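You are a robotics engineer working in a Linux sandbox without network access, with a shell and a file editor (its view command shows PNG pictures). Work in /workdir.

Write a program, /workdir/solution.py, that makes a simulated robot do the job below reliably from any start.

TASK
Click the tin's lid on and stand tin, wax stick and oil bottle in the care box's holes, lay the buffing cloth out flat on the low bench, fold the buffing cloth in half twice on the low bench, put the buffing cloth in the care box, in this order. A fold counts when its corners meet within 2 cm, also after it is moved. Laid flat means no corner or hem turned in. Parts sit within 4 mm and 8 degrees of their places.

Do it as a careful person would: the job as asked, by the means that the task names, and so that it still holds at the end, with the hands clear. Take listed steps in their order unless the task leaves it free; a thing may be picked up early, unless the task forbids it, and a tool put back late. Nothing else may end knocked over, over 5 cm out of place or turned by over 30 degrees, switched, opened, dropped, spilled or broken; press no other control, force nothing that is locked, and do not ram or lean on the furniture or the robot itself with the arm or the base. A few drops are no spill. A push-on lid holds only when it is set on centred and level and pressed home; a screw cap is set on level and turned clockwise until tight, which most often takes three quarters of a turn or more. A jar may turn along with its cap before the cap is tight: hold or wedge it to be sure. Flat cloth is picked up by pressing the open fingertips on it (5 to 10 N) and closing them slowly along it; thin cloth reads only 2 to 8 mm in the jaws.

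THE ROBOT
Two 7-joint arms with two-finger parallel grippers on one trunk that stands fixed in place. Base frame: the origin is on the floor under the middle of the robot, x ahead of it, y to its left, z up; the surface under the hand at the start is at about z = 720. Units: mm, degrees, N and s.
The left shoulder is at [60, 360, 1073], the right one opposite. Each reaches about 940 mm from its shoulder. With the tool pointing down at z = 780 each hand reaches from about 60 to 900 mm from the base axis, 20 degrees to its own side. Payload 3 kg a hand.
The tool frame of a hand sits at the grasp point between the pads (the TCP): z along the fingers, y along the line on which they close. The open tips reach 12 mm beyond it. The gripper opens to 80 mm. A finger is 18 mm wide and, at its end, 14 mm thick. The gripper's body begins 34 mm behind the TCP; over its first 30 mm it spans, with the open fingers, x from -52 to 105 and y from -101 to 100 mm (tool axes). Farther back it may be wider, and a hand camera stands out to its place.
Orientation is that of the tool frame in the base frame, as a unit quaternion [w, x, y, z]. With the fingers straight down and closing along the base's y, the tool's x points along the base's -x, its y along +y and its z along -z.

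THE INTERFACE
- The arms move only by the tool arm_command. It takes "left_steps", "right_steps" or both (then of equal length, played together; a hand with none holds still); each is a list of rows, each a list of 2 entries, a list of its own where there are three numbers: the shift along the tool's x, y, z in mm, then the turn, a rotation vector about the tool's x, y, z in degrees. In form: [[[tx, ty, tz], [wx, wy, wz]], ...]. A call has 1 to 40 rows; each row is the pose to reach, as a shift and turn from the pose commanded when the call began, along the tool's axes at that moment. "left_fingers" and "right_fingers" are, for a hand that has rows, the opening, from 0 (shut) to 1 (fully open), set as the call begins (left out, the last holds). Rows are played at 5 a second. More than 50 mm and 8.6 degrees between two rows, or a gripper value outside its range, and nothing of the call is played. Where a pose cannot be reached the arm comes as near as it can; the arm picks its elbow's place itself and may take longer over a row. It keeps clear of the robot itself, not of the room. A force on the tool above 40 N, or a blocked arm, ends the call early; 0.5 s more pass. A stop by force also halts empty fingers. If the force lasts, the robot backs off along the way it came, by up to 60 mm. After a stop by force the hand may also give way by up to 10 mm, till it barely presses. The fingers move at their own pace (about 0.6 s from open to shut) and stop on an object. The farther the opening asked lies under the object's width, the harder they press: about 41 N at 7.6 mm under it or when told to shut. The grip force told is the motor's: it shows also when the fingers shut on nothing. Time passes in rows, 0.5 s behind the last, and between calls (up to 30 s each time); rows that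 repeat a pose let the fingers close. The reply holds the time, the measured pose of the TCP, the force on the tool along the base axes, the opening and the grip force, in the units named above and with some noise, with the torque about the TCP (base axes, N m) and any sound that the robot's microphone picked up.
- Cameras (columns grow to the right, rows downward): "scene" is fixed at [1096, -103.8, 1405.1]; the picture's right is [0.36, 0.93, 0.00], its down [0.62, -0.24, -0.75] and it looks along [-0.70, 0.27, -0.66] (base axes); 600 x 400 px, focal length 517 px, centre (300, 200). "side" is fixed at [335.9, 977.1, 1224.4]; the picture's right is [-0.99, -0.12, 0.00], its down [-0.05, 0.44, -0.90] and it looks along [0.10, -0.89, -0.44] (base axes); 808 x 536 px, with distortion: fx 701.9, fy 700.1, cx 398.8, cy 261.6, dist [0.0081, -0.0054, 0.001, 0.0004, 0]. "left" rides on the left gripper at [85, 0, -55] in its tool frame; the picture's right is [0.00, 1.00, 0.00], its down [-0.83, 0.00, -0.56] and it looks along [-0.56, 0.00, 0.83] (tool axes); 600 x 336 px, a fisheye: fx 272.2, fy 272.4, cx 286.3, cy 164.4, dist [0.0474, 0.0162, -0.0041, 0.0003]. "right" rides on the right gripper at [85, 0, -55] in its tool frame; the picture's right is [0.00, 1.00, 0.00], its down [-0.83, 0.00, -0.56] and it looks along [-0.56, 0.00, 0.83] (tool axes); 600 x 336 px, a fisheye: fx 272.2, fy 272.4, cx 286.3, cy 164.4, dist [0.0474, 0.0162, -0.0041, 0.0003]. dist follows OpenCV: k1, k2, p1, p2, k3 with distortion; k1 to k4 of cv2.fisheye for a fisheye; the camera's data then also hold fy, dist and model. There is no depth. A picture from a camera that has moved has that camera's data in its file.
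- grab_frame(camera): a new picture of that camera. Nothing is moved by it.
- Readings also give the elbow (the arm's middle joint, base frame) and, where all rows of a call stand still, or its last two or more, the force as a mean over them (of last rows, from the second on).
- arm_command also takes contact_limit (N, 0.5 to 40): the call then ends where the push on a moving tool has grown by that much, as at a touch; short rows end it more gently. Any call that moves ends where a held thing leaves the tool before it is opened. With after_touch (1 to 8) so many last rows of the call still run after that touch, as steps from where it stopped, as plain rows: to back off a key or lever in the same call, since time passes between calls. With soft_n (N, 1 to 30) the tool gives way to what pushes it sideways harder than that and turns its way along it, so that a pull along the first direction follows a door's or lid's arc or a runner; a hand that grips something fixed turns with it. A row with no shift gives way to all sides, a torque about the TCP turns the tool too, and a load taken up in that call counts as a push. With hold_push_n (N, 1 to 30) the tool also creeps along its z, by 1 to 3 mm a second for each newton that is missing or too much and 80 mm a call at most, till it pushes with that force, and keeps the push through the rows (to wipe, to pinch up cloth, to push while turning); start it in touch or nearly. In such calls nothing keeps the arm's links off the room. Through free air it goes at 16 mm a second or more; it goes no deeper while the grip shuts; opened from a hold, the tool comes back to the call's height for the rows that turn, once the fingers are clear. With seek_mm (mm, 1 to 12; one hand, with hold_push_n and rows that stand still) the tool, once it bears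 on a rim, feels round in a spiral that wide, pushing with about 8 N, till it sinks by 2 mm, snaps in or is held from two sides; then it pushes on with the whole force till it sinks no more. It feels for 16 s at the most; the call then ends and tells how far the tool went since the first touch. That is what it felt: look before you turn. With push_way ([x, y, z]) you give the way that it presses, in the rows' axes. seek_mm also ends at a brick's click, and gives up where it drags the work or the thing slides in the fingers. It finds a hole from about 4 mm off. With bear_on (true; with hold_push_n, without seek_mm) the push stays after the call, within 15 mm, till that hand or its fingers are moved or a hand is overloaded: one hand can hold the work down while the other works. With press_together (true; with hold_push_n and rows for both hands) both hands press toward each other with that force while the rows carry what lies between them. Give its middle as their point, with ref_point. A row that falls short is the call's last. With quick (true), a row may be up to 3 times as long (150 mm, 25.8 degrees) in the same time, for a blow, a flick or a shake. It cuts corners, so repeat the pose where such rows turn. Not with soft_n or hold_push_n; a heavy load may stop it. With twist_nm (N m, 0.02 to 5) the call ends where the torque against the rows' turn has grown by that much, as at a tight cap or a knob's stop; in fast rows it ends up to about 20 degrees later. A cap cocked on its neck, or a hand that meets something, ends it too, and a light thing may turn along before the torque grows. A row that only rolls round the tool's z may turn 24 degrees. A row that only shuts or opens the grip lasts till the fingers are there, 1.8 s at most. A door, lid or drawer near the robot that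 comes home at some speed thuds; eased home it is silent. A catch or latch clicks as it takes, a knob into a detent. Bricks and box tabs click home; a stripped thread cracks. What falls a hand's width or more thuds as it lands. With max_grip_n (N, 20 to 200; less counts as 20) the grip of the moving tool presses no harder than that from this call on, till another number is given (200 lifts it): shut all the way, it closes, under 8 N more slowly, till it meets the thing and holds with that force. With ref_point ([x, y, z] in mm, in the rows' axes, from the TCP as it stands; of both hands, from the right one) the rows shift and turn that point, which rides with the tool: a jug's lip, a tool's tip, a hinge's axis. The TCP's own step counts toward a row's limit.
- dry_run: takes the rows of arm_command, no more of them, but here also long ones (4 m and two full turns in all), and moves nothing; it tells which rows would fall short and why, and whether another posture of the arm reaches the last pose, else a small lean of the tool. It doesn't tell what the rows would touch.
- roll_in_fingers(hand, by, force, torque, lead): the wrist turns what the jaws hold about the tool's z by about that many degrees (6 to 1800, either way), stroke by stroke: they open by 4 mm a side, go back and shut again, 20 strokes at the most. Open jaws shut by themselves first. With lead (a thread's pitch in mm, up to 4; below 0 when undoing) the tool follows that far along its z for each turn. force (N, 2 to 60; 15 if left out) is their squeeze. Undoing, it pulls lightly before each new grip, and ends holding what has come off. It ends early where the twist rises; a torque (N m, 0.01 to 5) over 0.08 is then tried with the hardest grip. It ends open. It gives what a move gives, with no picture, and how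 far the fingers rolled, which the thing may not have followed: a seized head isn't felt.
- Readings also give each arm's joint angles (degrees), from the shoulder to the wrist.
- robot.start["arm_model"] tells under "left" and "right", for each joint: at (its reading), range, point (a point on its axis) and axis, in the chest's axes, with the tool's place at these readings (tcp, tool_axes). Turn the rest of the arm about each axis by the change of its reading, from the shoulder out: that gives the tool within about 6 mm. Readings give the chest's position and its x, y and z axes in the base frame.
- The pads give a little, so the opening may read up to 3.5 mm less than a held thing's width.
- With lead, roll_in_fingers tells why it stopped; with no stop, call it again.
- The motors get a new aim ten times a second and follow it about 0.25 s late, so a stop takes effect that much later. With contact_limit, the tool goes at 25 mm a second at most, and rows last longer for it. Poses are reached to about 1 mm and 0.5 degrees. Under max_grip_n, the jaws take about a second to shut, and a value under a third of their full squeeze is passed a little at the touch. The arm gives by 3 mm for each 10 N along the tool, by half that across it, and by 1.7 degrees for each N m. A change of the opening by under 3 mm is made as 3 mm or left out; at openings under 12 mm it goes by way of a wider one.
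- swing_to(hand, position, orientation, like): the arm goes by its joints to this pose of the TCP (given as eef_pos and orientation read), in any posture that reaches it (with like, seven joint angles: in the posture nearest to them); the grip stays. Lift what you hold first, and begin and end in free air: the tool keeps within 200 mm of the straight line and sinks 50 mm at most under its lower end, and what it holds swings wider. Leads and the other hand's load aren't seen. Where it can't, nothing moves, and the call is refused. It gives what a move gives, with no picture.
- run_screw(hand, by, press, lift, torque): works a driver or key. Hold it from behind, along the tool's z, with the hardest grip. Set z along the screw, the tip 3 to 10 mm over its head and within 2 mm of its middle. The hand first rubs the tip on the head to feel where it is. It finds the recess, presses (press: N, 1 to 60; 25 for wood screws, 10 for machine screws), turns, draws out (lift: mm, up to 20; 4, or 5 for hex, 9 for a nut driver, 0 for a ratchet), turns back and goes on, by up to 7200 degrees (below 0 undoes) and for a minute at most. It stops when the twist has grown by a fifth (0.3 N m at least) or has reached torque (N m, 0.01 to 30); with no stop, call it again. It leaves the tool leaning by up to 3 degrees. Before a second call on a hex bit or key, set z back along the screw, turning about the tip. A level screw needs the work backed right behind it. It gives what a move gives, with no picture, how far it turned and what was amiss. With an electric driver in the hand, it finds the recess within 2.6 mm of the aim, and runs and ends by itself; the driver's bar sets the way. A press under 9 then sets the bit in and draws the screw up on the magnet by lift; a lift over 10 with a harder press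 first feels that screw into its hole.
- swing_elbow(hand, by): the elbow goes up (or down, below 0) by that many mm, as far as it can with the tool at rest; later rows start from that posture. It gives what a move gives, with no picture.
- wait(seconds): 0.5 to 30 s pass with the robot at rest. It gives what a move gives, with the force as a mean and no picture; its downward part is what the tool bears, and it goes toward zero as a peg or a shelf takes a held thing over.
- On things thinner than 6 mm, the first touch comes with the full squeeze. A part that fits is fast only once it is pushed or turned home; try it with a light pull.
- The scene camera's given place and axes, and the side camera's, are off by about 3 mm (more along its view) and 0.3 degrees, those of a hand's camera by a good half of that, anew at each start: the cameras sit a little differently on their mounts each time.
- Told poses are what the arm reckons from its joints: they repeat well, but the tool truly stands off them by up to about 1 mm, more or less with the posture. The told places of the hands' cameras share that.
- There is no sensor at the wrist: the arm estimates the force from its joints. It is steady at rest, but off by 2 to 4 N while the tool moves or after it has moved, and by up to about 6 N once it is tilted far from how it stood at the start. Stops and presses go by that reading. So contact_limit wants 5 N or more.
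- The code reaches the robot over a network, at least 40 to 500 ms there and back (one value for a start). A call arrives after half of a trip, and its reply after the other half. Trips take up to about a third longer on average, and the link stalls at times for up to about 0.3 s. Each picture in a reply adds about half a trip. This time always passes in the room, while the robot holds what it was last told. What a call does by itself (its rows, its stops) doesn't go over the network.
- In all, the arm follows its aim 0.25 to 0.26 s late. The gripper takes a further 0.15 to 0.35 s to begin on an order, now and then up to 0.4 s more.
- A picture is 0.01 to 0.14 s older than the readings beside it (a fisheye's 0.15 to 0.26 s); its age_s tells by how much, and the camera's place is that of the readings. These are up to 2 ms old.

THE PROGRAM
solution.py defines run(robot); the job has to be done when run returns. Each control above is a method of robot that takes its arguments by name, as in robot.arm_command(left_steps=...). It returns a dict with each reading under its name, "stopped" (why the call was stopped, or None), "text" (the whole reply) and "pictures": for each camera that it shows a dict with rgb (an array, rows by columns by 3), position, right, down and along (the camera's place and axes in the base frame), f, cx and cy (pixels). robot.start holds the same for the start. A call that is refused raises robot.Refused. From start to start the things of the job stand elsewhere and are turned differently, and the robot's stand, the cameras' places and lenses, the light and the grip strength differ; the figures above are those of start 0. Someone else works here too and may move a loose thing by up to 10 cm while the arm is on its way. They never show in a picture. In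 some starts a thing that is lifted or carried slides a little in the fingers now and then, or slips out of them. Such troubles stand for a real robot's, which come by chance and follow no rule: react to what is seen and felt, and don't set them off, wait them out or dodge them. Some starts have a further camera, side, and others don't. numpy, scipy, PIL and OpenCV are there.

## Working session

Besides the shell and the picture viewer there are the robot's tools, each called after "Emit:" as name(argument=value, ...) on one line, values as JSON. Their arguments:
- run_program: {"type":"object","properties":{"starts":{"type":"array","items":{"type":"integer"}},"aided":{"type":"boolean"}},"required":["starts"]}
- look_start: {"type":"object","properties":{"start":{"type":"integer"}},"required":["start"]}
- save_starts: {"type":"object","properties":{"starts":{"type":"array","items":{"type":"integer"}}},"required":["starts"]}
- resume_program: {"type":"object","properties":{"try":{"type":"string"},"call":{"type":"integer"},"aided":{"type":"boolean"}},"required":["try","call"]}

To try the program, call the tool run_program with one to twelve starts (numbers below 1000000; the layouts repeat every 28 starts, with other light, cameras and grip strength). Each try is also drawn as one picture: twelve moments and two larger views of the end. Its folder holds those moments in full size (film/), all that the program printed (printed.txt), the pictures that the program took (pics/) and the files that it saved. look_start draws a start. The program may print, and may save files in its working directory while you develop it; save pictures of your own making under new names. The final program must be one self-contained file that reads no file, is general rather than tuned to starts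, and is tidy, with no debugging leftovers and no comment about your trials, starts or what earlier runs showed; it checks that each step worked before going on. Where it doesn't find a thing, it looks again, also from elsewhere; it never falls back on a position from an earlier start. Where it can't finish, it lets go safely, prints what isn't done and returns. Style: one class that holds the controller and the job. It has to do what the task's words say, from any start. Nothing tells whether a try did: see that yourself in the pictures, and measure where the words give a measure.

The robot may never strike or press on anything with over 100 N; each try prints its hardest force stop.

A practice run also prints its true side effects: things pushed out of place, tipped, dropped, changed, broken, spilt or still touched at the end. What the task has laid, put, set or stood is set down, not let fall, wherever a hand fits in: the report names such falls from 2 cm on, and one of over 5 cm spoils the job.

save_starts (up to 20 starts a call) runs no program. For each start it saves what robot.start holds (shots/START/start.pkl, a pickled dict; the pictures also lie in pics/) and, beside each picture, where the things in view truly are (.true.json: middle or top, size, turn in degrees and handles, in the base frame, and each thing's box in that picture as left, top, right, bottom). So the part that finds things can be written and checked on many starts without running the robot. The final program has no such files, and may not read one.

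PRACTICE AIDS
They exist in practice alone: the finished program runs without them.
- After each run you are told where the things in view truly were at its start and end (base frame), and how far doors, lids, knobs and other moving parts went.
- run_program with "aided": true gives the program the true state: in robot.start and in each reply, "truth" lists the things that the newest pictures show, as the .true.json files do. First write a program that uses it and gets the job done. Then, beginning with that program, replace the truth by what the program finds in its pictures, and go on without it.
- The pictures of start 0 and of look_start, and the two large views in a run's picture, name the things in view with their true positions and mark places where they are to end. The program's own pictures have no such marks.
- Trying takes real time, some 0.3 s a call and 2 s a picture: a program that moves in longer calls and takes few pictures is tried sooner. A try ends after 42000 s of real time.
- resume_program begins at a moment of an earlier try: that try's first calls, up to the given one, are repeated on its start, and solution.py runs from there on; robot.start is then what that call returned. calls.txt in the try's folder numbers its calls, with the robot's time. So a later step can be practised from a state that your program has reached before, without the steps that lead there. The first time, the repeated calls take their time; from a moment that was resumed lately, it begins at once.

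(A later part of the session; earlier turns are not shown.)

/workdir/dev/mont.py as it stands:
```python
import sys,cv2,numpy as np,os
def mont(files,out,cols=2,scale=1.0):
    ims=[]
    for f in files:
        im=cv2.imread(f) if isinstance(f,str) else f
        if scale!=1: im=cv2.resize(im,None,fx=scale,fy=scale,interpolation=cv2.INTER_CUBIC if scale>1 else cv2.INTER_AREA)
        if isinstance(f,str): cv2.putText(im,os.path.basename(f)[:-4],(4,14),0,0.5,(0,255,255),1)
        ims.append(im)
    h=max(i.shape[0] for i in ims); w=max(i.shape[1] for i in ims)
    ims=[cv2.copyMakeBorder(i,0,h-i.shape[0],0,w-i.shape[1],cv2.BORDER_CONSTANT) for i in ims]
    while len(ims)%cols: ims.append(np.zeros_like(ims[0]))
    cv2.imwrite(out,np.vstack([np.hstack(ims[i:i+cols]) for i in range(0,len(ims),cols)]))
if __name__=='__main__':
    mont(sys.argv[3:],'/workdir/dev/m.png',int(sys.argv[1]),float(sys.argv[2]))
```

```bash
cd /workdir; for s in 120 121 126 112; do echo == $s; grep -B5 -A10 FATAL runs/014_start$s/log.txt | cut -c1-260 | grep -v '\^\^' ; done
```

```text
== 120
     cloth [[306, 618, 722], [657, 605, 721], [656, 256, 721], [302, 261, 721]] top 726.0 open 1.0
    corner [305. 617.] angle 90 [2.2 0.6]
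    corner [656. 604.] angle 98 [1.2 0.9]
  #101 r t=227.5 rt=1242 n=4  at [479. 272. 747.] err [ 0.  -0.5  9.7] 0.4 F [ 1. -1. -1.] op 40.0 J [46, 66, 16, 64, -18, 52, -24] stopped in row 4 (right hand): the force on the tool passed its limit at 40 N (the readings are from after the stop); the comman
  #101 l t=227.5 rt=1242 n=4  at [480. 597. 746.] err [-0.7  0.9  9. ] 0.2 F [ 3. -1. -3.] op 40.0 J [-25, 29, -3, 138, 6, 13, -124] stopped in row 4 (right hand): the force on the tool passed its limit at 40 N (the readings are from after the stop); the comma
FATAL fingers, **options)
  File "solution.py", line 524, in play
    raise RuntimeError(stopped or 'an arm fell short')
RuntimeError: stopped in row 4 (right hand): the force on the tool passed its limit at 40 N (the readings are from after the stop); the commanded pose is now the measured one

== 121
     cloth [[322, 486, 722], [322, 484, 721], [674, 482, 721], [676, 485, 726]] top 729.0 open 0.51
    corner [322. 484.] angle 91 [5.4 0. ]
    corner [680. 481.] angle 88 [3.  4.5]
  #151 r t=268.3 rt=1361 n=4  at [503. 327. 781.] err [ 4.3 -2.  41.9] 3.0 F [-1.  1.  1.] op 39.6 J [50, 69, 10, 56, 0, 42, -36] stopped in row 4 (right hand): the force on the tool passed its limit at 40 N (the readings are from after the stop) (hand on the 
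  #151 l t=268.3 rt=1361 n=4  at [500. 462. 763.] err [-1.2  1.  24. ] 0.3 F [-2. -0.  1.] op 39.9 J [-5, 24, -6, 144, 11, 12, -111] stopped in row 4 (right hand): the force on the tool passed its limit at 40 N (the readings are from after the stop) (hand on t
  File "solution.py", line 524, in play
    raise RuntimeError(stopped or 'an arm fell short')
RuntimeError: stopped in row 4 (right hand): the force on the tool passed its limit at 40 N (the readings are from after the stop) (hand on the other arm); the commanded pose is now the measured one

== 126
     cloth [[354, 213, 721], [706, 214, 721], [705, 565, 721], [351, 567, 722]] top 727.0 open 1.0
    corner [352. 565.] angle 86 [1. 1.]
    corner [701. 565.] angle 95 [1.3 1.9]
  #102 r t=191.1 rt=940 n=4  at [536. 227. 773.] err [ 5.6 -0.3 36. ] 4.4 F [-0. -0.  1.] op 39.8 J [60, 63, -14, 65, 10, 55, -41] stopped in row 4 (right hand): the force on the tool passed its limit at 50 N (the readings are from after the stop); the command
  #102 l t=191.1 rt=940 n=4  at [528. 551. 756.] err [ 1.3  0.1 19.3] 0.1 F [ 1. -1. -2.] op 40.0 J [-23, 29, 1, 134, -1, 17, -111] stopped in row 4 (right hand): the force on the tool passed its limit at 50 N (the readings are from after the stop); the comman
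FATAL fingers, **options)
  File "solution.py", line 524, in play
    raise RuntimeError(stopped or 'an arm fell short')
RuntimeError: stopped in row 4 (right hand): the force on the tool passed its limit at 50 N (the readings are from after the stop); the commanded pose is now the measured one

== 112
  #124 l t=231.8 rt=1321 n=2  at [390. 363. 745.] err [-0.2 -0.3  0.3] 0.3 F [-0.  0.  1.] op 29.8 J [0, 20, -1, 164, -5, -4, -86]  
  #124 r t=231.8 rt=1321 n=2  at [390. 233. 745.] err [0.  0.2 0.4] 0.5 F [-3. -2. -1.] op 30.1 J [49, 48, 12, 105, 8, 12, -42]  
  #125 l t=233.2 rt=1329 n=4  at [390. 362. 815.] err [ 0.1 -0.5  0.1] 0.3 F [ 0.  1. -0.] op 29.8 J [-5, 2, 4, 168, -2, 10, -89]  
  #125 r t=233.2 rt=1329 n=4  at [390. 232. 815.] err [ 0.1 -0.8  0.4] 0.5 F [-1.  1. -3.] op 30.1 J [48, 39, 12, 109, 8, 17, -40]  
  #126 r t=234.4 rt=1332 n=11  at [390. 232. 879.] err [ -39.6  330.5 -141. ] 11.2 F [-3.  1. -3.] op 30.1 J [56, 34, 4, 101, 0, 41, -30]  {'right hand out of reach, approached as far as the arm can': 'row 3 (row 3: the arm would meet the other arm; short by 2
  File "solution.py", line 535, in move
    return self.play({hand: path[1:] + path[-1:] * rest for hand, path in paths.items()}, fingers, **options)
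  File "solution.py", line 524, in play
    raise RuntimeError(stopped or 'an arm fell short')
RuntimeError: an arm fell short
```

```bash
cd /workdir; grep -H "left hand): the force" runs/01[1-4]*/log.txt | grep " l t=" | cut -c1-250; echo; cat dev/presses.py; cat dev/fake2.py | head -90
```

```text
runs/011_start84/log.txt:  #30 l t=50.0 rt=142 n=7 contac at [716.  70. 746.] err [ 0.4 -0.9 12.2] 0.5 F [-0.  2.  0.] op 50.9 J [24, 56, 0, 81, 1, 42, -102] stopped in row 7 (left hand): the force on the tool changed by as much as was asked; the com
runs/011_start84/log.txt:  #48 l t=72.7 rt=199 n=4 contac at [489. 136. 761.] err [ 0.3 -0.4  9.4] 0.2 F [-0.  1.  1.] op 72.9 J [42, 28, -11, 137, 19, 16, -32] stopped in row 4 (left hand): the force on the tool changed by as much as was asked; the 
runs/011_start84/log.txt:  #81 l t=121.3 rt=336 n=8 contac at [716.  70. 762.] err [-0.1  0.4  7.3] 0.4 F [0. 0. 0.] op 53.2 J [22, 54, 2, 82, -2, 43, -95] stopped in row 8 (left hand): the force on the tool changed by as much as was asked; the comma
runs/011_start84/log.txt:  #102 l t=156.5 rt=497 n=7 contac at [716.  71. 761.] err [ 1.2 -0.1 11.7] 0.3 F [ 0. -0. -0.] op 53.2 J [24, 54, -1, 82, 1, 43, -102] stopped in row 6 (left hand): the force on the tool changed by as much as was asked; the 
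runs/011_start84/log.txt:  #131 l t=202.3 rt=694 n=7 contac at [716.  71. 761.] err [ 0.4  0.3 11.7] 0.2 F [0. 1. 0.] op 53.4 J [36, 56, -15, 82, 17, 45, -110] stopped in row 6 (left hand): the force on the tool changed by as much as was asked; the c
runs/011_start84/log.txt:  #160 l t=248.6 rt=890 n=7 contac at [716.  70. 761.] err [ 0.1 -0.4 11.7] 0.4 F [0. 1. 1.] op 53.7 J [45, 59, -27, 81, 32, 48, -118] stopped in row 6 (left hand): the force on the tool changed by as much as was asked; the c
runs/011_start84/log.txt:  #177 l t=275.5 rt=965 n=10 contac at [435.  35. 784.] err [-0.1 -0.3  6. ] 0.2 F [1. 0. 1.] op 53.9 J [42, 24, -1, 137, 1, 19, -19] stopped in row 10 (left hand): the force on the tool changed by as much as was asked; the c
runs/011_start84/log.txt:  #224 l t=340.9 rt=1109 n=10 contac at [512.  36. 797.] err [ 0.3 -0.5  5.8] 0.1 F [0. 0. 1.] op 19.3 J [24, 29, 10, 125, -11, 27, 44] stopped in row 10 (left hand): the force on the tool changed by as much as was asked; the
runs/011_start84/log.txt:  #241 l t=362.6 rt=1169 n=10 contac at [573.  36. 808.] err [ 0.9 -0.2  6. ] 0.0 F [-0. -0.  0.] op 33.1 J [21, 34, 12, 114, -12, 33, 25] stopped in row 10 (left hand): the force on the tool changed by as much as was asked; 
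runs/011_start84/log.txt:  #410 l t=677.6 rt=3240 n=2 hold_p at [521. 463. 732.] err [-0.2  0.6  0.3] 0.1 F [-0.  1.  1.] op 13.3 J [-45, 36, 25, 135, -50, 19, -116] stopped in row 1 (left hand): the force on the tool passed its limit at 40 N (the re
runs/011_start84/log.txt:  #450 l t=757.3 rt=3670 n=2 hold_p at [532. 457. 732.] err [-0.8  1.9  0.2] 0.3 F [0. 1. 0.] op 8.5 J [-12, 32, 0, 137, 0, 12, -136] stopped in row 1 (left hand): the force on the tool passed its limit at 40 N (the readings 
runs/011_start84/log.txt:  #478 l t=815.1 rt=4104 n=11 contac at [ 419.  547. 1082.] err [  1.4 -20.3   0. ] 0.5 F [ 1. -3. -0.] op 3.8 J [-30, -26, 3, 143, 2, 63, -119] stopped in row 9 (left hand): the force on the tool changed by as much as was as
runs/011_start85/log.txt:  #30 l t=49.3 rt=135 n=7 contac at [715.  70. 746.] err [ 0.8  1.1 11.9] 0.6 F [-0.  0.  1.] op 51.0 J [24, 56, 0, 82, 0, 42, -101] stopped in row 6 (left hand): the force on the tool changed by as much as was asked; the com
runs/011_start85/log.txt:  #55 l t=80.5 rt=225 n=8 contac at [716.  69. 762.] err [-0.  -0.1  7.1] 0.2 F [-0.  1.  1.] op 53.6 J [33, 55, -12, 82, 14, 44, -43] stopped in row 7 (left hand): the force on the tool changed by as much as was asked; the c
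runs/011_start85/log.txt:  #63 l t=92.8 rt=288 n=10 contac at [434.  35. 783.] err [0.1 0.2 5.4] 0.1 F [0. 0. 1.] op 53.6 J [51, 25, -9, 137, 10, 19, -26] stopped in row 10 (left hand): the force on the tool changed by as much as was asked; the comma
runs/011_start85/log.txt:  #80 l t=115.7 rt=360 n=10 contac at [509.  36. 797.] err [0.8 0.  5.8] 0.4 F [-0.  1.  1.] op 19.3 J [33, 28, 2, 126, -3, 26, -142] stopped in row 10 (left hand): the force on the tool changed by as much as was asked; the c
runs/011_start85/log.txt:  #97 l t=139.5 rt=439 n=10 contac at [571.  35. 808.] err [ 0.3 -0.5  6. ] 0.2 F [-1.  2.  1.] op 33.2 J [53, 35, -20, 114, 21, 34, 4] stopped in row 10 (left hand): the force on the tool changed by as much as was asked; the
runs/011_start85/log.txt:  #147 l t=229.8 rt=1036 n=11 contac at [ 414.  556. 1082.] err [  1.5 -11.5   0.5] 0.3 F [-1. -2.  0.] op 2.9 J [-6, -27, -21, 143, -11, 64, -110] stopped in row 11 (left hand): the force on the tool changed by as much as wa
runs/011_start85/log.txt:  #180 l t=291.8 rt=1357 n=7 hold_p at [404. 555. 734.] err [-0.2 -0.8 -6.2] 0.2 F [-0. -1.  6.] op 49.7 J [-15, 27, -6, 150, 38, 5, -147] stopped in row 7 (left hand): the force on the tool passed its limit at 40 N (the read
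runs/011_start85/log.txt:  #205 l t=340.9 rt=1701 n=11 contac at [ 413.  559. 1081.] err [ 0.3 -8.6 -1. ] 0.2 F [-1. -4.  1.] op 2.9 J [8, -31, -34, 142, -18, 65, -104] stopped in row 11 (left hand): the force on the tool changed by as much as was as
runs/011_start85/log.txt:  #240 l t=406.9 rt=2064 n=7 hold_p at [411. 530. 735.] err [-0.7 -0.7 -4.7] 0.2 F [0. 2. 2.] op 50.0 J [-24, 25, 0, 153, 6, 1, -120] stopped in row 7 (left hand): the force on the tool passed its limit at 40 N (the readings 
runs/011_start85/log.txt:  #241 l t=412.0 rt=2111 n=2 hold_p at [412. 529. 734.] err [ 0.2 -0.4 -1.1] 0.1 F [-2. -1.  6.] op 3.6 J [-24, 26, 0, 153, 5, 1, -120] stopped in row 1 (left hand): the force on the tool passed its limit at 40 N (the reading
runs/011_start85/log.txt:  #246 l t=418.5 rt=2166 n=11 contac at [ 412.  551. 1081.] err [ -0.7 -16.3  -1.1] 0.3 F [ 0. -3.  0.] op 3.6 J [-20, -27, -8, 144, -4, 62, -115] stopped in row 10 (left hand): the force on the tool changed by as much as was
runs/011_start85/log.txt:  #309 l t=531.3 rt=2780 n=11 contac at [ 412.  546. 1082.] err [ -0.7 -21.6   0.4] 0.2 F [-1. -3.  1.] op 3.2 J [-39, -27, 10, 144, 5, 63, -122] stopped in row 9 (left hand): the force on the tool changed by as much as was a
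runs/011_start85/log.txt:  #370 l t=646.8 rt=3600 n=11 contac at [ 413.  539. 1082.] err [  0.5 -28.4  -0.1] 0.1 F [-1. -3.  0.] op 2.7 J [-47, -29, 18, 144, 10, 64, -125] stopped in row 7 (left hand): the force on the tool changed by as much as was 
runs/011_start85/log.txt:  #391 l t=686.7 rt=3837 n=11 contac at [ 412.  554. 1082.] err [  0.  -13.3  -0.4] 0.2 F [-1. -2. -0.] op 2.7 J [-47, -27, 17, 144, 9, 63, -126] stopped in row 11 (left hand): the force on the tool changed by as much as was 
runs/011_start86/log.txt:  #39 l t=67.3 rt=201 n=7 contac at [715. 170. 740.] err [ 0.5 -0.   9.8] 0.1 F [ 1.  1. -0.] op 51.5 J [30, 52, -14, 93, 13, 35, -115] stopped in row 7 (left hand): the force on the tool changed by as much as was asked; the 
runs/011_start86/log.txt:  #66 l t=101.9 rt=282 n=8 contac at [716. 172. 766.] err [ 0.4  0.3 10.6] 0.4 F [-0. -1.  1.] op 53.5 J [22, 49, -6, 93, 8, 39, -48] stopped in row 7 (left hand): the force on the tool changed by as much as was asked; the co
runs/011_start86/log.txt:  #72 l t=125.2 rt=359 n=8 contac at [713. 175. 772.] err [ 0.4 -0.1 15.9] 0.3 F [0. 1. 2.] op 53.5 J [20, 47, -5, 95, 6, 38, -47] stopped in row 5 (left hand): the force on the tool changed by as much as was asked; the comma
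runs/011_start86/log.txt:  #78 l t=135.9 rt=401 n=8 contac at [714. 170. 773.] err [ 0.1 -0.2 17.6] 0.3 F [ 1. -0.  1.] op 53.2 J [20, 47, -4, 94, 5, 39, -46] stopped in row 4 (left hand): the force on the tool changed by as much as was asked; the co
runs/011_start86/log.txt:  #174 l t=334.2 rt=1565 n=2 hold_p at [350. 654. 734.] err [0.4 0.  0.4] 0.1 F [-0. -1.  2.] op 2.7 J [-28, 28, -9, 147, 39, 7, -166] stopped in row 2 (left hand): the force on the tool passed its limit at 40 N (the readings
runs/011_start86/log.txt:  #194 l t=372.4 rt=1759 n=7 hold_p at [348. 650. 734.] err [ 1.3  0.6 -6. ] 0.4 F [-1. -0.  5.] op 39.6 J [-52, 27, 3, 150, -20, 4, -120] stopped in row 4 (left hand): the force on the tool passed its limit at 40 N (the read
runs/011_start86/log.txt:  #195 l t=374.1 rt=1772 n=2 hold_p at [348. 651. 734.] err [0.6 0.7 0.1] 0.2 F [1. 0. 4.] op 2.4 J [-52, 27, 3, 149, -20, 4, -120] stopped in row 1 (left hand): the force on the tool passed its limit at 40 N (the readings ar
runs/011_start86/log.txt:  #213 l t=408.7 rt=1941 n=7 hold_p at [346. 651. 735.] err [-0.4  0.  -5.2] 0.3 F [-0. -2.  2.] op 40.0 J [-55, 27, 4, 149, -25, 5, -117] stopped in row 4 (left hand): the force on the tool passed its limit at 40 N (the read
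runs/011_start86/log.txt:  #214 l t=410.0 rt=1949 n=2 hold_p at [347. 651. 734.] err [ 0.8  0.6 -0.7] 0.2 F [-1. -1.  6.] op 30.2 J [-55, 27, 4, 149, -25, 4, -117] stopped in row 1 (left hand): the force on the tool passed its limit at 40 N (the read
runs/011_start86/log.txt:  #223 l t=419.3 rt=2008 n=7 hold_p at [343. 646. 734.] err [ 0.7  0.7 -6.3] 0.4 F [-3. -3.  9.] op 40.0 J [-55, 27, 4, 150, -28, 4, -115] stopped in row 5 (left hand): the force on the tool passed its limit at 40 N (the read
runs/011_start86/log.txt:  #224 l t=419.9 rt=2012 n=2 hold_p at [343. 646. 735.] err [0.1 0.  1.2] 0.0 F [0. 0. 1.] op 15.0 J [-55, 26, 4, 150, -28, 4, -115] stopped in row 1 (left hand): the force on the tool passed its limit at 40 N (the readings a
runs/011_start86/log.txt:  #242 l t=451.0 rt=2191 n=7 hold_p at [347. 652. 734.] err [ 0.9  0.7 -5.6] 0.3 F [-1.  1.  1.] op 40.0 J [-46, 26, 0, 150, -2, 4, -135] stopped in row 4 (left hand): the force on the tool passed its limit at 40 N (the readi
runs/011_start86/log.txt:  #243 l t=452.4 rt=2203 n=2 hold_p at [348. 653. 734.] err [ 1.1  0.6 -0.4] 0.2 F [-1. -2.  7.] op 10.4 J [-46, 27, 0, 150, -2, 3, -135] stopped in row 1 (left hand): the force on the tool passed its limit at 40 N (the readi
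runs/011_start86/log.txt:  #272 l t=501.9 rt=2457 n=11 contac at [ 413.  657. 1082.] err [ 0.2 -9.6 -0.1] 0.4 F [ 0. -4.  0.] op 2.8 J [-68, -17, 26, 134, 8, 62, -137] stopped in row 11 (left hand): the force on the tool changed by as much as was ask
runs/011_start86/log.txt:  #307 l t=566.8 rt=2779 n=7 hold_p at [351. 651. 734.] err [ 0.6  0.5 -6.2] 0.1 F [ 1. -2.  2.] op 39.8 J [-42, 27, -1, 149, 9, 4, -143] stopped in row 4 (left hand): the force on the tool passed its limit at 40 N (the readi
runs/011_start86/log.txt:  #308 l t=571.4 rt=2811 n=2 hold_p at [352. 651. 735.] err [1.1 0.3 0.8] 0.4 F [0. 1. 2.] op 2.9 J [-41, 27, -2, 149, 9, 4, -142] stopped in row 1 (left hand): the force on the tool passed its limit at 40 N (the readings are
runs/011_start86/log.txt:  #313 l t=579.4 rt=2862 n=11 contac at [ 413.  662. 1081.] err [ 0.3 -5.  -0.9] 0.2 F [-1. -3.  0.] op 2.9 J [-32, -15, -8, 134, -2, 61, -129] stopped in row 11 (left hand): the force on the tool changed by as much as was as
runs/011_start86/log.txt:  #347 l t=640.6 rt=3299 n=2 hold_p at [385. 651. 735.] err [0.3 0.5 0.3] 0.3 F [-1.  0.  4.] op 30.0 J [-40, 28, -2, 145, 0, 7, -135] stopped in row 1 (left hand): the force on the tool passed its limit at 40 N (the readings
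runs/011_start86/log.txt:  #371 l t=685.5 rt=3601 n=11 contac at [ 414.  653. 1082.] err [  1.3 -13.8  -0.1] 0.3 F [-1. -4. -1.] op 4.9 J [-36, -16, -3, 134, -1, 62, -128] stopped in row 10 (left hand): the force on the tool changed by as much as was
runs/011_start87/log.txt:  #47 l t=76.0 rt=229 n=8 contac at [409. 189. 779.] err [-0.3 -0.   7.6] 0.3 F [-0.  1.  3.] op 53.6 J [25, 16, 1, 156, 0, 8, -110] stopped in row 8 (left hand): the force on the tool changed by as much as was asked; the com
runs/011_start87/log.txt:  #55 l t=87.4 rt=283 n=10 contac at [434.  88. 784.] err [0.  0.1 5.9] 0.4 F [-1. -0.  3.] op 53.6 J [33, 21, 2, 143, -3, 15, -79] stopped in row 10 (left hand): the force on the tool changed by as much as was asked; the com
runs/011_start87/log.txt:  #210 l t=320.3 rt=927 n=7 contac at [772. 164. 764.] err [-0.3 -0.5 11.8] 0.2 F [-2.  1.  1.] op 20.0 J [40, 76, -20, 56, -46, 74, -55] stopped in row 6 (left hand): the force on the tool changed by as much as was asked; th
runs/011_start87/log.txt:  #237 l t=359.6 rt=1016 n=10 contac at [508.  87. 797.] err [-0.4 -0.9  6. ] 0.2 F [-0.  0.  1.] op 19.2 J [46, 26, -13, 131, 14, 24, 21] stopped in row 10 (left hand): the force on the tool changed by as much as was asked; 
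runs/011_start87/log.txt:  #253 l t=380.8 rt=1063 n=10 contac at [572.  88. 808.] err [0.3 0.3 5.9] 0.0 F [-0.  2.  2.] op 33.3 J [40, 30, -12, 120, 12, 30, 5] stopped in row 10 (left hand): the force on the tool changed by as much as was asked; the 
runs/011_start87/log.txt:  #302 l t=471.6 rt=1661 n=11 contac at [ 415.  573. 1083.] err [  0.  -44.4   1. ] 0.3 F [-1.  1.  0.] op 3.0 J [-3, -27, -25, 141, -13, 63, -110] stopped in row 4 (left hand): the force on the tool changed by as much as was
runs/011_start87/log.txt:  #316 l t=498.1 rt=1787 n=2 hold_p at [547. 304. 732.] err [-0.3  0.4  0.2] 0.3 F [-2.  0.  3.] op 10.7 J [18, 33, -8, 134, 18, 14, -125] stopped in row 1 (left hand): the force on the tool passed its limit at 40 N (the read
runs/011_start87/log.txt:  #344 l t=557.1 rt=2242 n=11 contac at [ 416.  608. 1083.] err [ 0.8 -9.6  0.6] 0.4 F [ 1. -3.  0.] op 3.7 J [0, -24, -32, 138, -14, 64, -114] stopped in row 11 (left hand): the force on the tool changed by as much as was as
runs/011_start87/log.txt:  #358 l t=583.9 rt=2353 n=2 hold_p at [606. 301. 732.] err [ 0.  -0.3  0.1] 0.0 F [-2.  1.  2.] op 25.9 J [23, 39, -14, 123, 24, 21, -81] stopped in row 1 (left hand): the force on the tool passed its limit at 40 N (the read
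runs/011_start87/log.txt:  #386 l t=641.2 rt=2780 n=11 contac at [ 416.  600. 1081.] err [  0.5 -17.6  -0.6] 0.2 F [-0. -2.  1.] op 3.3 J [7, -27, -38, 139, -18, 64, -109] stopped in row 10 (left hand): the force on the tool changed by as much as was
runs/011_start87/log.txt:  #402 l t=672.6 rt=2893 n=2 hold_p at [614. 299. 732.] err [-0.8 -0.8  0.1] 0.2 F [-2. -0. -0.] op 2.6 J [-18, 41, 22, 120, -35, 25, -44] stopped in row 1 (left hand): the force on the tool passed its limit at 40 N (the read
runs/011_start87/log.txt:  #430 l t=729.6 rt=3456 n=11 contac at [ 416.  582. 1083.] err [  1.4 -35.8   0.7] 0.4 F [-2.  0.  2.] op 3.3 J [-56, -24, 22, 140, 10, 63, -130] stopped in row 6 (left hand): the force on the tool changed by as much as was 
runs/011_start87/log.txt:  #445 l t=758.1 rt=3583 n=2 hold_p at [574. 285. 733.] err [ 0.4 -0.3  0.2] 0.1 F [0. 1. 1.] op 36.6 J [-22, 39, 25, 127, -43, 23, -64] stopped in row 1 (left hand): the force on the tool passed its limit at 40 N (the readin
runs/011_start87/log.txt:  #474 l t=819.2 rt=3994 n=11 contac at [ 413.  610. 1081.] err [-1.6 -7.9 -0.9] 0.2 F [-1. -2.  1.] op 3.7 J [-60, -22, 23, 139, 10, 62, -133] stopped in row 11 (left hand): the force on the tool changed by as much as was as
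runs/011_start87/log.txt:  #517 l t=906.1 rt=4638 n=11 contac at [ 415.  605. 1082.] err [  0.2 -12.9   0.3] 0.3 F [-1. -0.  1.] op 5.2 J [-55, -22, 19, 139, 8, 62, -131] stopped in row 10 (left hand): the force on the tool changed by as much as was 
< truncated lines 61-177 >
...y as much as was asked; the c
runs/011_start95/log.txt:  #156 l t=247.3 rt=1091 n=11 contac at [ 410.  486. 1081.] err [  0.9 -33.6  -0.2] 0.2 F [-1. -4.  0.] op 4.0 J [-22, -32, 2, 148, 2, 63, -111] stopped in row 6 (left hand): the force on the tool changed by as much as was as
runs/011_start95/log.txt:  #170 l t=273.6 rt=1212 n=2 hold_p at [697. 210. 732.] err [-0.4 -0.5  0.1] 0.3 F [ 1. -1. -1.] op 13.6 J [3, 49, 11, 99, -15, 33, -43] stopped in row 1 (left hand): the force on the tool passed its limit at 40 N (the readin
runs/011_start95/log.txt:  #233 l t=395.8 rt=2107 n=11 contac at [ 412.  510. 1082.] err [ 0.5 -8.4  0.5] 0.1 F [ 0. -4.  0.] op 2.4 J [-40, -31, 15, 146, 9, 64, -120] stopped in row 11 (left hand): the force on the tool changed by as much as was ask
runs/011_start95/log.txt:  #266 l t=456.3 rt=2422 n=7 hold_p at [398. 500. 735.] err [ 0.1  0.  -5.1] 0.2 F [ 2. -0.  2.] op 49.6 J [-26, 24, -1, 156, -20, -1, -96] stopped in row 4 (left hand): the force on the tool passed its limit at 40 N (the rea
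runs/011_start95/log.txt:  #267 l t=457.7 rt=2433 n=2 hold_p at [399. 501. 734.] err [ 0.7  0.5 -0.7] 0.1 F [ 2. -1.  2.] op 16.0 J [-26, 24, -1, 156, -20, -1, -96] stopped in row 1 (left hand): the force on the tool passed its limit at 40 N (the rea
runs/011_start95/log.txt:  #272 l t=464.6 rt=2480 n=11 contac at [ 410.  506. 1081.] err [ -1.3 -12.1  -1.3] 0.2 F [ 0. -3. -1.] op 2.8 J [-37, -31, 13, 147, 8, 64, -120] stopped in row 11 (left hand): the force on the tool changed by as much as was 
runs/011_start95/log.txt:  #287 l t=494.8 rt=2632 n=2 hold_p at [502. 467. 735.] err [0.7 0.2 1.3] 0.1 F [3. 0. 1.] op 2.8 J [-24, 30, 6, 141, -20, 10, -85] stopped in row 1 (left hand): the force on the tool passed its limit at 40 N (the readings ar
runs/011_start95/log.txt:  #292 l t=501.8 rt=2691 n=11 contac at [ 411.  505. 1080.] err [  0.  -12.8  -0.4] 0.2 F [ 1. -4.  1.] op 2.8 J [-33, -31, 10, 147, 6, 63, -117] stopped in row 11 (left hand): the force on the tool changed by as much as was 
runs/011_start95/log.txt:  #317 l t=542.0 rt=2880 n=11 contac at [ 412.  513. 1082.] err [ 0.3 -4.6 -0.2] 0.4 F [ 0. -4.  0.] op 2.0 J [-40, -30, 15, 146, 8, 64, -121] stopped in row 11 (left hand): the force on the tool changed by as much as was ask
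runs/011_start95/log.txt:  #332 l t=567.3 rt=2988 n=2 hold_p at [506. 477. 735.] err [0.6 0.1 1.2] 0.3 F [ 1. -1.  2.] op 39.6 J [-26, 30, 8, 140, -21, 11, -87] stopped in row 1 (left hand): the force on the tool passed its limit at 40 N (the reading
runs/011_start95/log.txt:  #343 l t=580.7 rt=3135 n=2 hold_p at [510. 474. 735.] err [0.7 0.2 1.4] 0.5 F [-0. -0.  2.] op 2.4 J [-26, 30, 8, 139, -23, 11, -85] stopped in row 1 (left hand): the force on the tool passed its limit at 40 N (the readings
runs/011_start95/log.txt:  #348 l t=587.5 rt=3224 n=11 contac at [ 411.  502. 1080.] err [ -0.4 -13.9  -0.7] 0.2 F [ 1. -3.  2.] op 2.4 J [-36, -31, 12, 147, 7, 64, -118] stopped in row 10 (left hand): the force on the tool changed by as much as was 
runs/011_start95/log.txt:  #381 l t=644.1 rt=3502 n=7 hold_p at [423. 494. 736.] err [ 0.8  0.2 -1.6] 0.4 F [ 2. -0.  2.] op 50.0 J [-27, 25, 2, 153, -21, 2, -96] stopped in row 4 (left hand): the force on the tool passed its limit at 40 N (the readi
runs/011_start95/log.txt:  #382 l t=646.1 rt=3517 n=2 hold_p at [424. 494. 735.] err [ 0.7  0.6 -1.8] 0.2 F [1. 1. 2.] op 2.8 J [-27, 26, 2, 153, -21, 2, -96] stopped in row 1 (left hand): the force on the tool passed its limit at 40 N (the readings 
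runs/011_start95/log.txt:  #400 l t=677.2 rt=3758 n=7 hold_p at [442. 503. 735.] err [ 0.6 -0.2 -4.6] 1.0 F [-0. -1.  5.] op 50.0 J [-35, 27, 8, 148, -32, 7, -85] stopped in row 7 (left hand): the force on the tool passed its limit at 40 N (the readi
runs/011_start95/log.txt:  #401 l t=679.6 rt=3783 n=2 hold_p at [443. 503. 737.] err [0.8 0.6 1.3] 0.2 F [ 1. -0.  2.] op 2.8 J [-35, 27, 8, 148, -32, 7, -85] stopped in row 1 (left hand): the force on the tool passed its limit at 40 N (the readings 
runs/014_start112/log.txt:  #54 l t=103.9 rt=632 n=11 contac at [ 433.  554. 1082.] err [  0.1 -13.9   0.2] 0.4 F [-1. -2.  0.] op 2.9 J [-41, -23, 12, 140, 6, 62, -122] stopped in row 10 (left hand): the force on the tool changed by as much as was a
runs/014_start118/log.txt:  #57 l t=114.0 rt=681 n=11 contac at [ 435.  498. 1083.] err [  0.  -18.5   0.6] 0.3 F [-2. -3.  2.] op 3.0 J [3, -28, -21, 143, -11, 64, -101] stopped in row 10 (left hand): the force on the tool changed by as much as was 
runs/014_start118/log.txt:  #94 l t=190.3 rt=1070 n=11 contac at [ 434.  467. 1083.] err [ -0.5 -49.3   1. ] 0.1 F [-0. -5.  2.] op 2.5 J [14, -32, -27, 145, -15, 65, -93] stopped in row 3 (left hand): the force on the tool changed by as much as was 
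runs/014_start121/log.txt:  #70 l t=121.5 rt=666 n=11 contac at [ 387.  646. 1082.] err [  2.3 -20.2   0.1] 0.5 F [-1. -4. -1.] op 3.0 J [-11, -23, -28, 138, -12, 63, -121] stopped in row 9 (left hand): the force on the tool changed by as much as was
runs/014_start121/log.txt:  #103 l t=184.6 rt=979 n=6 hold_p at [301. 652. 735.] err [ 1.   0.  -2.3] 0.4 F [-3. -2. 13.] op 0.0 J [-36, 26, -5, 152, 45, 3, -173] stopped in row 5 (left hand): the force on the tool passed its limit at 40 N (the readi
runs/014_start121/log.txt:  #104 l t=185.3 rt=984 n=7 hold_p at [301. 652. 735.] err [31.4 -7.5  0.5] 0.2 F [-3.  0.  2.] op 0.0 J [-35, 26, -6, 152, 44, 3, -173] stopped in row 1 (left hand): the force on the tool passed its limit at 40 N (the readi
runs/014_start121/log.txt:  #117 l t=205.1 rt=1048 n=6 hold_p at [298. 650. 735.] err [ 0.8 -0.1 -1.8] 0.4 F [-1. -0.  1.] op 0.0 J [-40, 25, -2, 153, 37, 2, -167] stopped in row 5 (left hand): the force on the tool passed its limit at 40 N (the read
runs/014_start122/log.txt:  #56 l t=113.0 rt=643 n=11 contac at [ 447.  465. 1082.] err [ 0.  -1.2 -0.1] 0.2 F [ 1. -3.  1.] op 2.8 J [-3, -27, -11, 144, -5, 63, -101] stopped in row 11 (left hand): the force on the tool changed by as much as was ask
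runs/014_start122/log.txt:  #109 l t=199.2 rt=909 n=6 hold_p at [426. 434. 735.] err [ 0.4 -0.2 -2.3] 0.2 F [ 1. -0. -1.] op 0.0 J [-22, 25, 2, 154, -39, 1, -66] stopped in row 6 (left hand): the force on the tool passed its limit at 40 N (the readin
runs/014_start123/log.txt:  #186 l t=397.8 rt=2799 n=12 contac at [ 412.  501. 1082.] err [  0.1 -15.9  -0.5] 0.2 F [-0. -3.  1.] op 2.2 J [-41, -32, 17, 147, 10, 64, -120] stopped in row 11 (left hand): the force on the tool changed by as much as wa
runs/014_start126/log.txt:  #54 l t=101.8 rt=541 n=2 hold_p at [470. 450. 734.] err [ 0.3 -0.5 -0.3] 0.1 F [-4. -1. 26.] op 2.9 J [-12, 27, 0, 148, 1, 5, -131] stopped in row 1 (left hand): the force on the tool passed its limit at 40 N (the readings
runs/014_start126/log.txt:  #58 l t=109.8 rt=593 n=11 contac at [ 384.  553. 1082.] err [ -0.6 -12.7  -0.4] 0.2 F [ 0. -4. -2.] op 2.9 J [-22, -31, -8, 147, -4, 64, -117] stopped in row 11 (left hand): the force on the tool changed by as much as was 
runs/014_start126/log.txt:  #78 l t=156.2 rt=839 n=2  at [414. 550. 734.] err [ 0.8  0.2 -0.3] 0.2 F [-0.  0.  2.] op 39.8 J [-23, 26, -2, 151, 14, 3, -129] stopped in row 1 (left hand): the force on the tool passed its limit at 40 N (the readings ar
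runs/014_start126/log.txt:  #91 l t=175.0 rt=896 n=6 hold_p at [390. 552. 735.] err [-0.2 -0.1 -2.4] 0.2 F [1. 1. 1.] op 0.0 J [-26, 25, 0, 154, 17, 1, -134] stopped in row 4 (left hand): the force on the tool passed its limit at 40 N (the readings a
runs/014_start129/log.txt:  #56 l t=107.0 rt=585 n=11 contac at [ 447.  452. 1082.] err [  0.5 -14.5  -0.5] 0.2 F [-0. -3. -0.] op 1.9 J [-20, -27, 6, 144, 3, 62, -106] stopped in row 10 (left hand): the force on the tool changed by as much as was as
runs/014_start129/log.txt:  #100 l t=184.7 rt=919 n=6 hold_p at [437. 429. 735.] err [ 0.4  0.1 -2.4] 0.2 F [1. 0. 0.] op 0.0 J [-11, 25, 0, 154, -4, 0, -88] stopped in row 5 (left hand): the force on the tool passed its limit at 40 N (the readings a
runs/014_start129/log.txt:  #112 l t=201.8 rt=987 n=6 hold_p at [401. 423. 735.] err [ 1.   0.4 -2.3] 0.2 F [ 1. -0.  0.] op 40.0 J [-10, 23, -1, 160, -4, -4, -88] stopped in row 5 (left hand): the force on the tool passed its limit at 40 N (the read
runs/014_start133/log.txt:  #56 l t=101.8 rt=591 n=12 contac at [ 433.  508. 1082.] err [  0.6 -10.2   0.4] 0.7 F [ 1. -4.  0.] op 2.3 J [15, -31, -33, 143, -18, 66, -96] stopped in row 12 (left hand): the force on the tool changed by as much as was 

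import re,glob,numpy as np,sys
rows=[]
for f in sorted(glob.glob('runs/0[01][0-9]_start*/log.txt')):
    L=[l for l in open(f) if re.match(r'  #\d+ l t=',l)]
    P=lambda l:dict(p=np.array(re.search(r'at \[([^\]]*)\]',l).group(1).split(),float),e=np.array(re.search(r'err \[([^\]]*)\]',l).group(1).split(),float),F=np.array(re.search(r'F \[([^\]]*)\]',l).group(1).split(),float),J=eval(re.search(r'J (\[[^\]]*\])',l).group(1)))
    for i,l in enumerate(L[:-2]):
        if 'n=6 hold_p' in l:
            a=P(l); r=np.hypot(a['p'][0]-60,a['p'][1]-360)
            if a['p'][2]>738: continue
            lift=P(L[i+2])['e'][2] if 'n=2 hold_p' in L[i+1] and 'hold_p' not in L[i+2] else np.nan
            rows.append((r,a['J'][3],a['J'][4],a['J'][5],a['J'][2],a['F'][2],P(L[i+1])['F'][2],lift,'STOP' if '(left hand)' in l else '',f[5:17],a['p'][2]))
rows.sort()
for r in rows:
    if r[0]<470: print('r %.0f J4 %d J5 %d J6 %d J3 %d F %.0f %.0f lift %.1f %s %s z %.0f'%r)
print(len(rows), sum(r[8]=='STOP' for r in rows if r[0]>=470))
import sys,pickle,json,glob,copy,os; sys.path[:0]=['/workdir','/workdir/dev']
import numpy as np
from kin import L,Rr,Rot
import solution as S
from types import SimpleNamespace as NS
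AZ={2:95,7:90,12:90,19:178,22:180,24:90,4:92,23:205,3:-172,20:172}
class Fake:
    class Refused(Exception): pass
    def __init__(s,n):
        s.start=pickle.load(open(f'/workdir/shots/{n}/start.pkl','rb')); th={}
        for f in glob.glob(f'/workdir/shots/{n}/pics/*.true.json'):
            for t in json.load(open(f))['things']:
                if 'centre' in t: th[t['name']]=t
        s.th=th; s.start['truth']=list(th.values())
        s.obj={}
        for k in ('open tin','lid','stick','bottle'):
            t=th[S.TRUE[k]]; s.obj[k]=NS(middle=np.array(t['centre']),axes=S.turn(S.UP,AZ[n])@S.turn((0,1,0),t['tilt']) if t['tilt'] else S.turn(S.UP,t['yaw']),match=0.9,score=1)
        s.box=NS(middle=S.at(th['care box']['centre'],0),axes=np.eye(3))
        S.spot_box=lambda p:s.box; S.fit_box=lambda v,b:(s.box,np.zeros(2),.8)
        S.search=lambda name,*a:copy.deepcopy(s.obj.get(name)); S.matcher=lambda name,*a,**k:name; S.climb=lambda name,*a,**k:copy.deepcopy(s.obj[name])
        S.dev_picture=lambda *a:None
        s.arm={'left':L,'right':Rr}; s.q={h:np.array(s.start[h+'_joint angles']) for h in s.arm}
        s.c={h:s.arm[h].fk(s.q[h])[:2] for h in s.arm}; s.t=0; s.op={h:80 for h in s.arm}; s.held={}
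    def reply(s,stopped=None):
        r={k:v for k,v in s.start.items() if k!='arm_model'}; r['heard']='snap' if 'tin' in s.obj else None; r['clock']=round(s.t,1); r['pictures']={}; r['stopped']=stopped
        for h in s.arm:
            p,R,_,_=s.arm[h].fk(s.q[h]); x,y,z,w=Rot.from_matrix(R).as_quat()
            r[h+'_eef_pos']=p.tolist(); r[h+'_orientation']=[w,x,y,z]; r[h+'_joint angles']=s.q[h].tolist(); r[h+'_opening']=s.op[h]
        return r
    def arm_command(s,**k):
        stop=None; short={}
        for h in s.arm:
            if h+'_fingers' in k:
                w=80*k[h+'_fingers']
                if w==0:
                    s.op[h]=s.op[h] if h in s.held else 2
                    for n,o in s.obj.items():
                        if np.linalg.norm(o.middle-s.c[h][0])<35 and h not in s.held:
                            s.held[h]=(n,(o.middle-s.c[h][0])@s.c[h][1],s.c[h][1].T@o.axes); s.op[h]=2*S.radius(n)-1
                else:
                    s.op[h]=w
                    if h in s.held:
                        o=s.obj[s.held.pop(h)[0]]
                        if S.tilt(o)<40: o.axes=S.turn(S.UP,S.azimuth(o.axes[:,0]))
            if h+'_steps' in k:
                p0,R0=s.c[h]; rows=k[h+'_steps']; assert len(rows)<=40; prev=(p0,R0)
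                for t,w in rows:
                    p=p0+R0@np.array(t); R=R0@Rot.from_rotvec(w,degrees=True).as_matrix()
                    assert np.linalg.norm(p-prev[0])<=50.01 and S.angle_between(R,prev[1])<=8.6,(np.linalg.norm(p-prev[0]),S.angle_between(R,prev[1]))
                    prev=(p,R); s.q[h],e,a=s.arm[h].ik(p,R,s.q[h],it=25); s.c[h]=s.arm[h].fk(s.q[h])[:2]
                    if e+3*a>4: print('short',h,round(e+3*a),p.round(),s.q[h].round()); short={h+' hand out of reach':1}; break
                    if h in s.held:
                        n,m,a=s.held[h]; o=s.obj[n]; o.middle=p+R@m; o.axes=R@a; X=S.outside(n,o)
                        if 'contact_limit' in k:
                            if n=='lid' and o.middle[2]<s.obj['open tin'].middle[2]+16:
                                s.obj['tin']=s.obj.pop('open tin'); del s.obj['lid']; s.held[h]=('tin',m+(0,0,12),a); stop='touch'; break
                            if (X[:,2]-S.terrain(s.box,X)).min()<0.5: stop='touch'; break
        s.t+=len(rows)/5+0.7
        return dict(s.reply(stop),**short)
    def dry_run(s,**k):
        for h in s.arm:
            if h+'_steps' in k:
                p0,R0=s.c[h]; q=s.q[h]; assert len(k[h+'_steps'])<=40
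                for i,(t,w) in enumerate(k[h+'_steps']):
                    p=p0+R0@np.array(t); R=R0@Rot.from_rotvec(w,degrees=True).as_matrix()
                    q,e,a=s.arm[h].ik(p,R,q,it=30)
                    if e+3*a>2: return {h+' hand would fall short':f'row {i} {e:.0f} {a:.0f} {q.round()}'}
        return {}
    def swing_to(s,hand,position,orientation,like):
        w,x,y,z=orientation; s.q[hand],e,a=s.arm[hand].ik(np.array(position),Rot.from_quat([x,y,z,w]).as_matrix(),like); assert e<1
        s.c[hand]=s.arm[hand].fk(s.q[hand])[:2]; s.t+=2.5; return s.reply()
    def swing_elbow(s,hand,by):
        q=s.q[hand].copy()
        for k in range(12):
            q2=q.copy(); q2[2]-=np.clip(q[2],-6,6); q2[0]+=np.clip(q[2],-6,6)*0.5; q2,e,a=s.arm[hand].ik(*s.c[hand],q2,it=25)
            if e+3*a<1: q=q2
        s.q[hand]=q; s.t+=2; return s.reply()
    def grab_frame(s,camera):
        s.t+=0.3
        return {'pictures':{camera:dict(s.start['pictures'][camera])},'truth':s.start['truth']}
if __name__=='__main__':
    os.chdir('/workdir/dev/tmp')
    for n in map(int,sys.argv[1:]):
        open('log.txt','w').close(); f=Fake(n); S.run(f); os.rename('log.txt',f'log{n}.txt')
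        print(n,'t %.0f'%f.t,{k:(o.middle-f.box.middle).round().astype(int).tolist() for k,o in f.obj.items()},'dry fails',open(f'log{n}.txt').read().count('FAIL'))
        os.system(f'grep -A6 ERROR log{n}.txt | cut -c1-200')
```

```bash
cd /workdir; for s in 112 122; do echo == $s; awk '/folded \[/{c=1} c' runs/014_start$s/log.txt | grep -v corner | sed -e 's/ J \[.*//' -e 's/rt=[0-9]* //' | cut -c1-130 | head -${N:-34} | grep -E "cloth|n=2 hold|n=6 hold|folded|picture left take" ; done; ls runs/014_start112/*take_hems* runs/014_start122/*take_hems*; python dev/show.py raw 2 1.0 runs/014_start112/*take_hems* runs/014_start122/*take_hems*
```

```text
== 112
   folded [174. 354. 172. 362.] stray 5 TRUE open 0.49 top 735 sides [9, 352, 9, 352] diag [353, 351] z [2, 1, 1, 8]
     cloth [[322, 391, 722], [323, 382, 721], [675, 384, 721], [674, 389, 728]] top 735.0 open 0.49
     cloth [[322, 391, 722], [323, 382, 721], [675, 384, 721], [674, 389, 728]] top 735.0 open 0.49
     cloth [[322, 391, 722], [323, 382, 721], [675, 384, 721], [674, 389, 728]] top 735.0 open 0.49
  #117 r t=216.9 n=6 hold_p at [504. 242. 736.] err [ 1.2  4.7 -2.9] 0.3 F [-3. -1.  7.] op 40.4
  #117 l t=216.9 n=6 hold_p at [501. 367. 735.] err [ 0.9  0.3 -3.8] 0.3 F [-1.  1.  3.] op 40.0
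  #118 r t=222.7 n=2 hold_p at [504. 242. 736.] err [-1.   0.1 -0.1] 0.1 F [-2. -1.  7.] op 3.7
  #118 l t=222.7 n=2 hold_p at [501. 368. 735.] err [ 0.   0.3 -0.2] 0.3 F [-1.  1.  8.] op 3.8
     cloth [[340, 394, 722], [340, 385, 721], [661, 388, 721], [660, 390, 728]] top 753.0 open 0.45
  #121 picture left take_hems 
     cloth [[340, 394, 722], [340, 385, 721], [661, 388, 721], [660, 390, 728]] top 753.0 open 0.45
== 122
   folded [186. 346. 186. 356.] stray 6 TRUE open 0.54 top 730 sides [27, 350, 29, 352] diag [349, 355] z [3, 1, 1, 8]
     cloth [[321, 272, 723], [319, 299, 721], [669, 298, 721], [673, 270, 728]] top 730.0 open 0.54
     cloth [[321, 272, 723], [319, 299, 721], [669, 298, 721], [673, 270, 728]] top 730.0 open 0.54
     cloth [[321, 272, 723], [319, 299, 721], [669, 298, 721], [673, 270, 728]] top 730.0 open 0.54
  #141 r t=259.3 n=6 hold_p at [497. 131. 736.] err [ 0.7  2.  -2.5] 0.2 F [-0. -3.  7.] op 39.8
  #141 l t=259.3 n=6 hold_p at [496. 276. 735.] err [-0.1  0.2 -4.4] 0.3 F [-1.  1.  6.] op 40.3
  #142 r t=265.2 n=2 hold_p at [497. 132. 736.] err [-0.1  1.1  0. ] 0.2 F [-2. -3.  7.] op 6.4
  #142 l t=265.2 n=2 hold_p at [496. 276. 734.] err [ 0.4  0.  -0.2] 0.4 F [-2.  1. 11.] op 2.8
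     cloth [[337, 275, 723], [324, 294, 721], [662, 289, 721], [655, 265, 729]] top 750.0 open 0.5
  #145 picture left take_hems 
     cloth [[337, 275, 723], [324, 294, 721], [662, 289, 721], [654, 265, 729]] top 750.0 open 0.5
runs/014_start112/p120_take_hems.pkl
runs/014_start112/p121_take_hems.pkl
runs/014_start122/p144_take_hems.pkl
runs/014_start122/p145_take_hems.pkl
runs/014_start122/p165_take_hems.pkl
runs/014_start122/p166_take_hems.pkl
```

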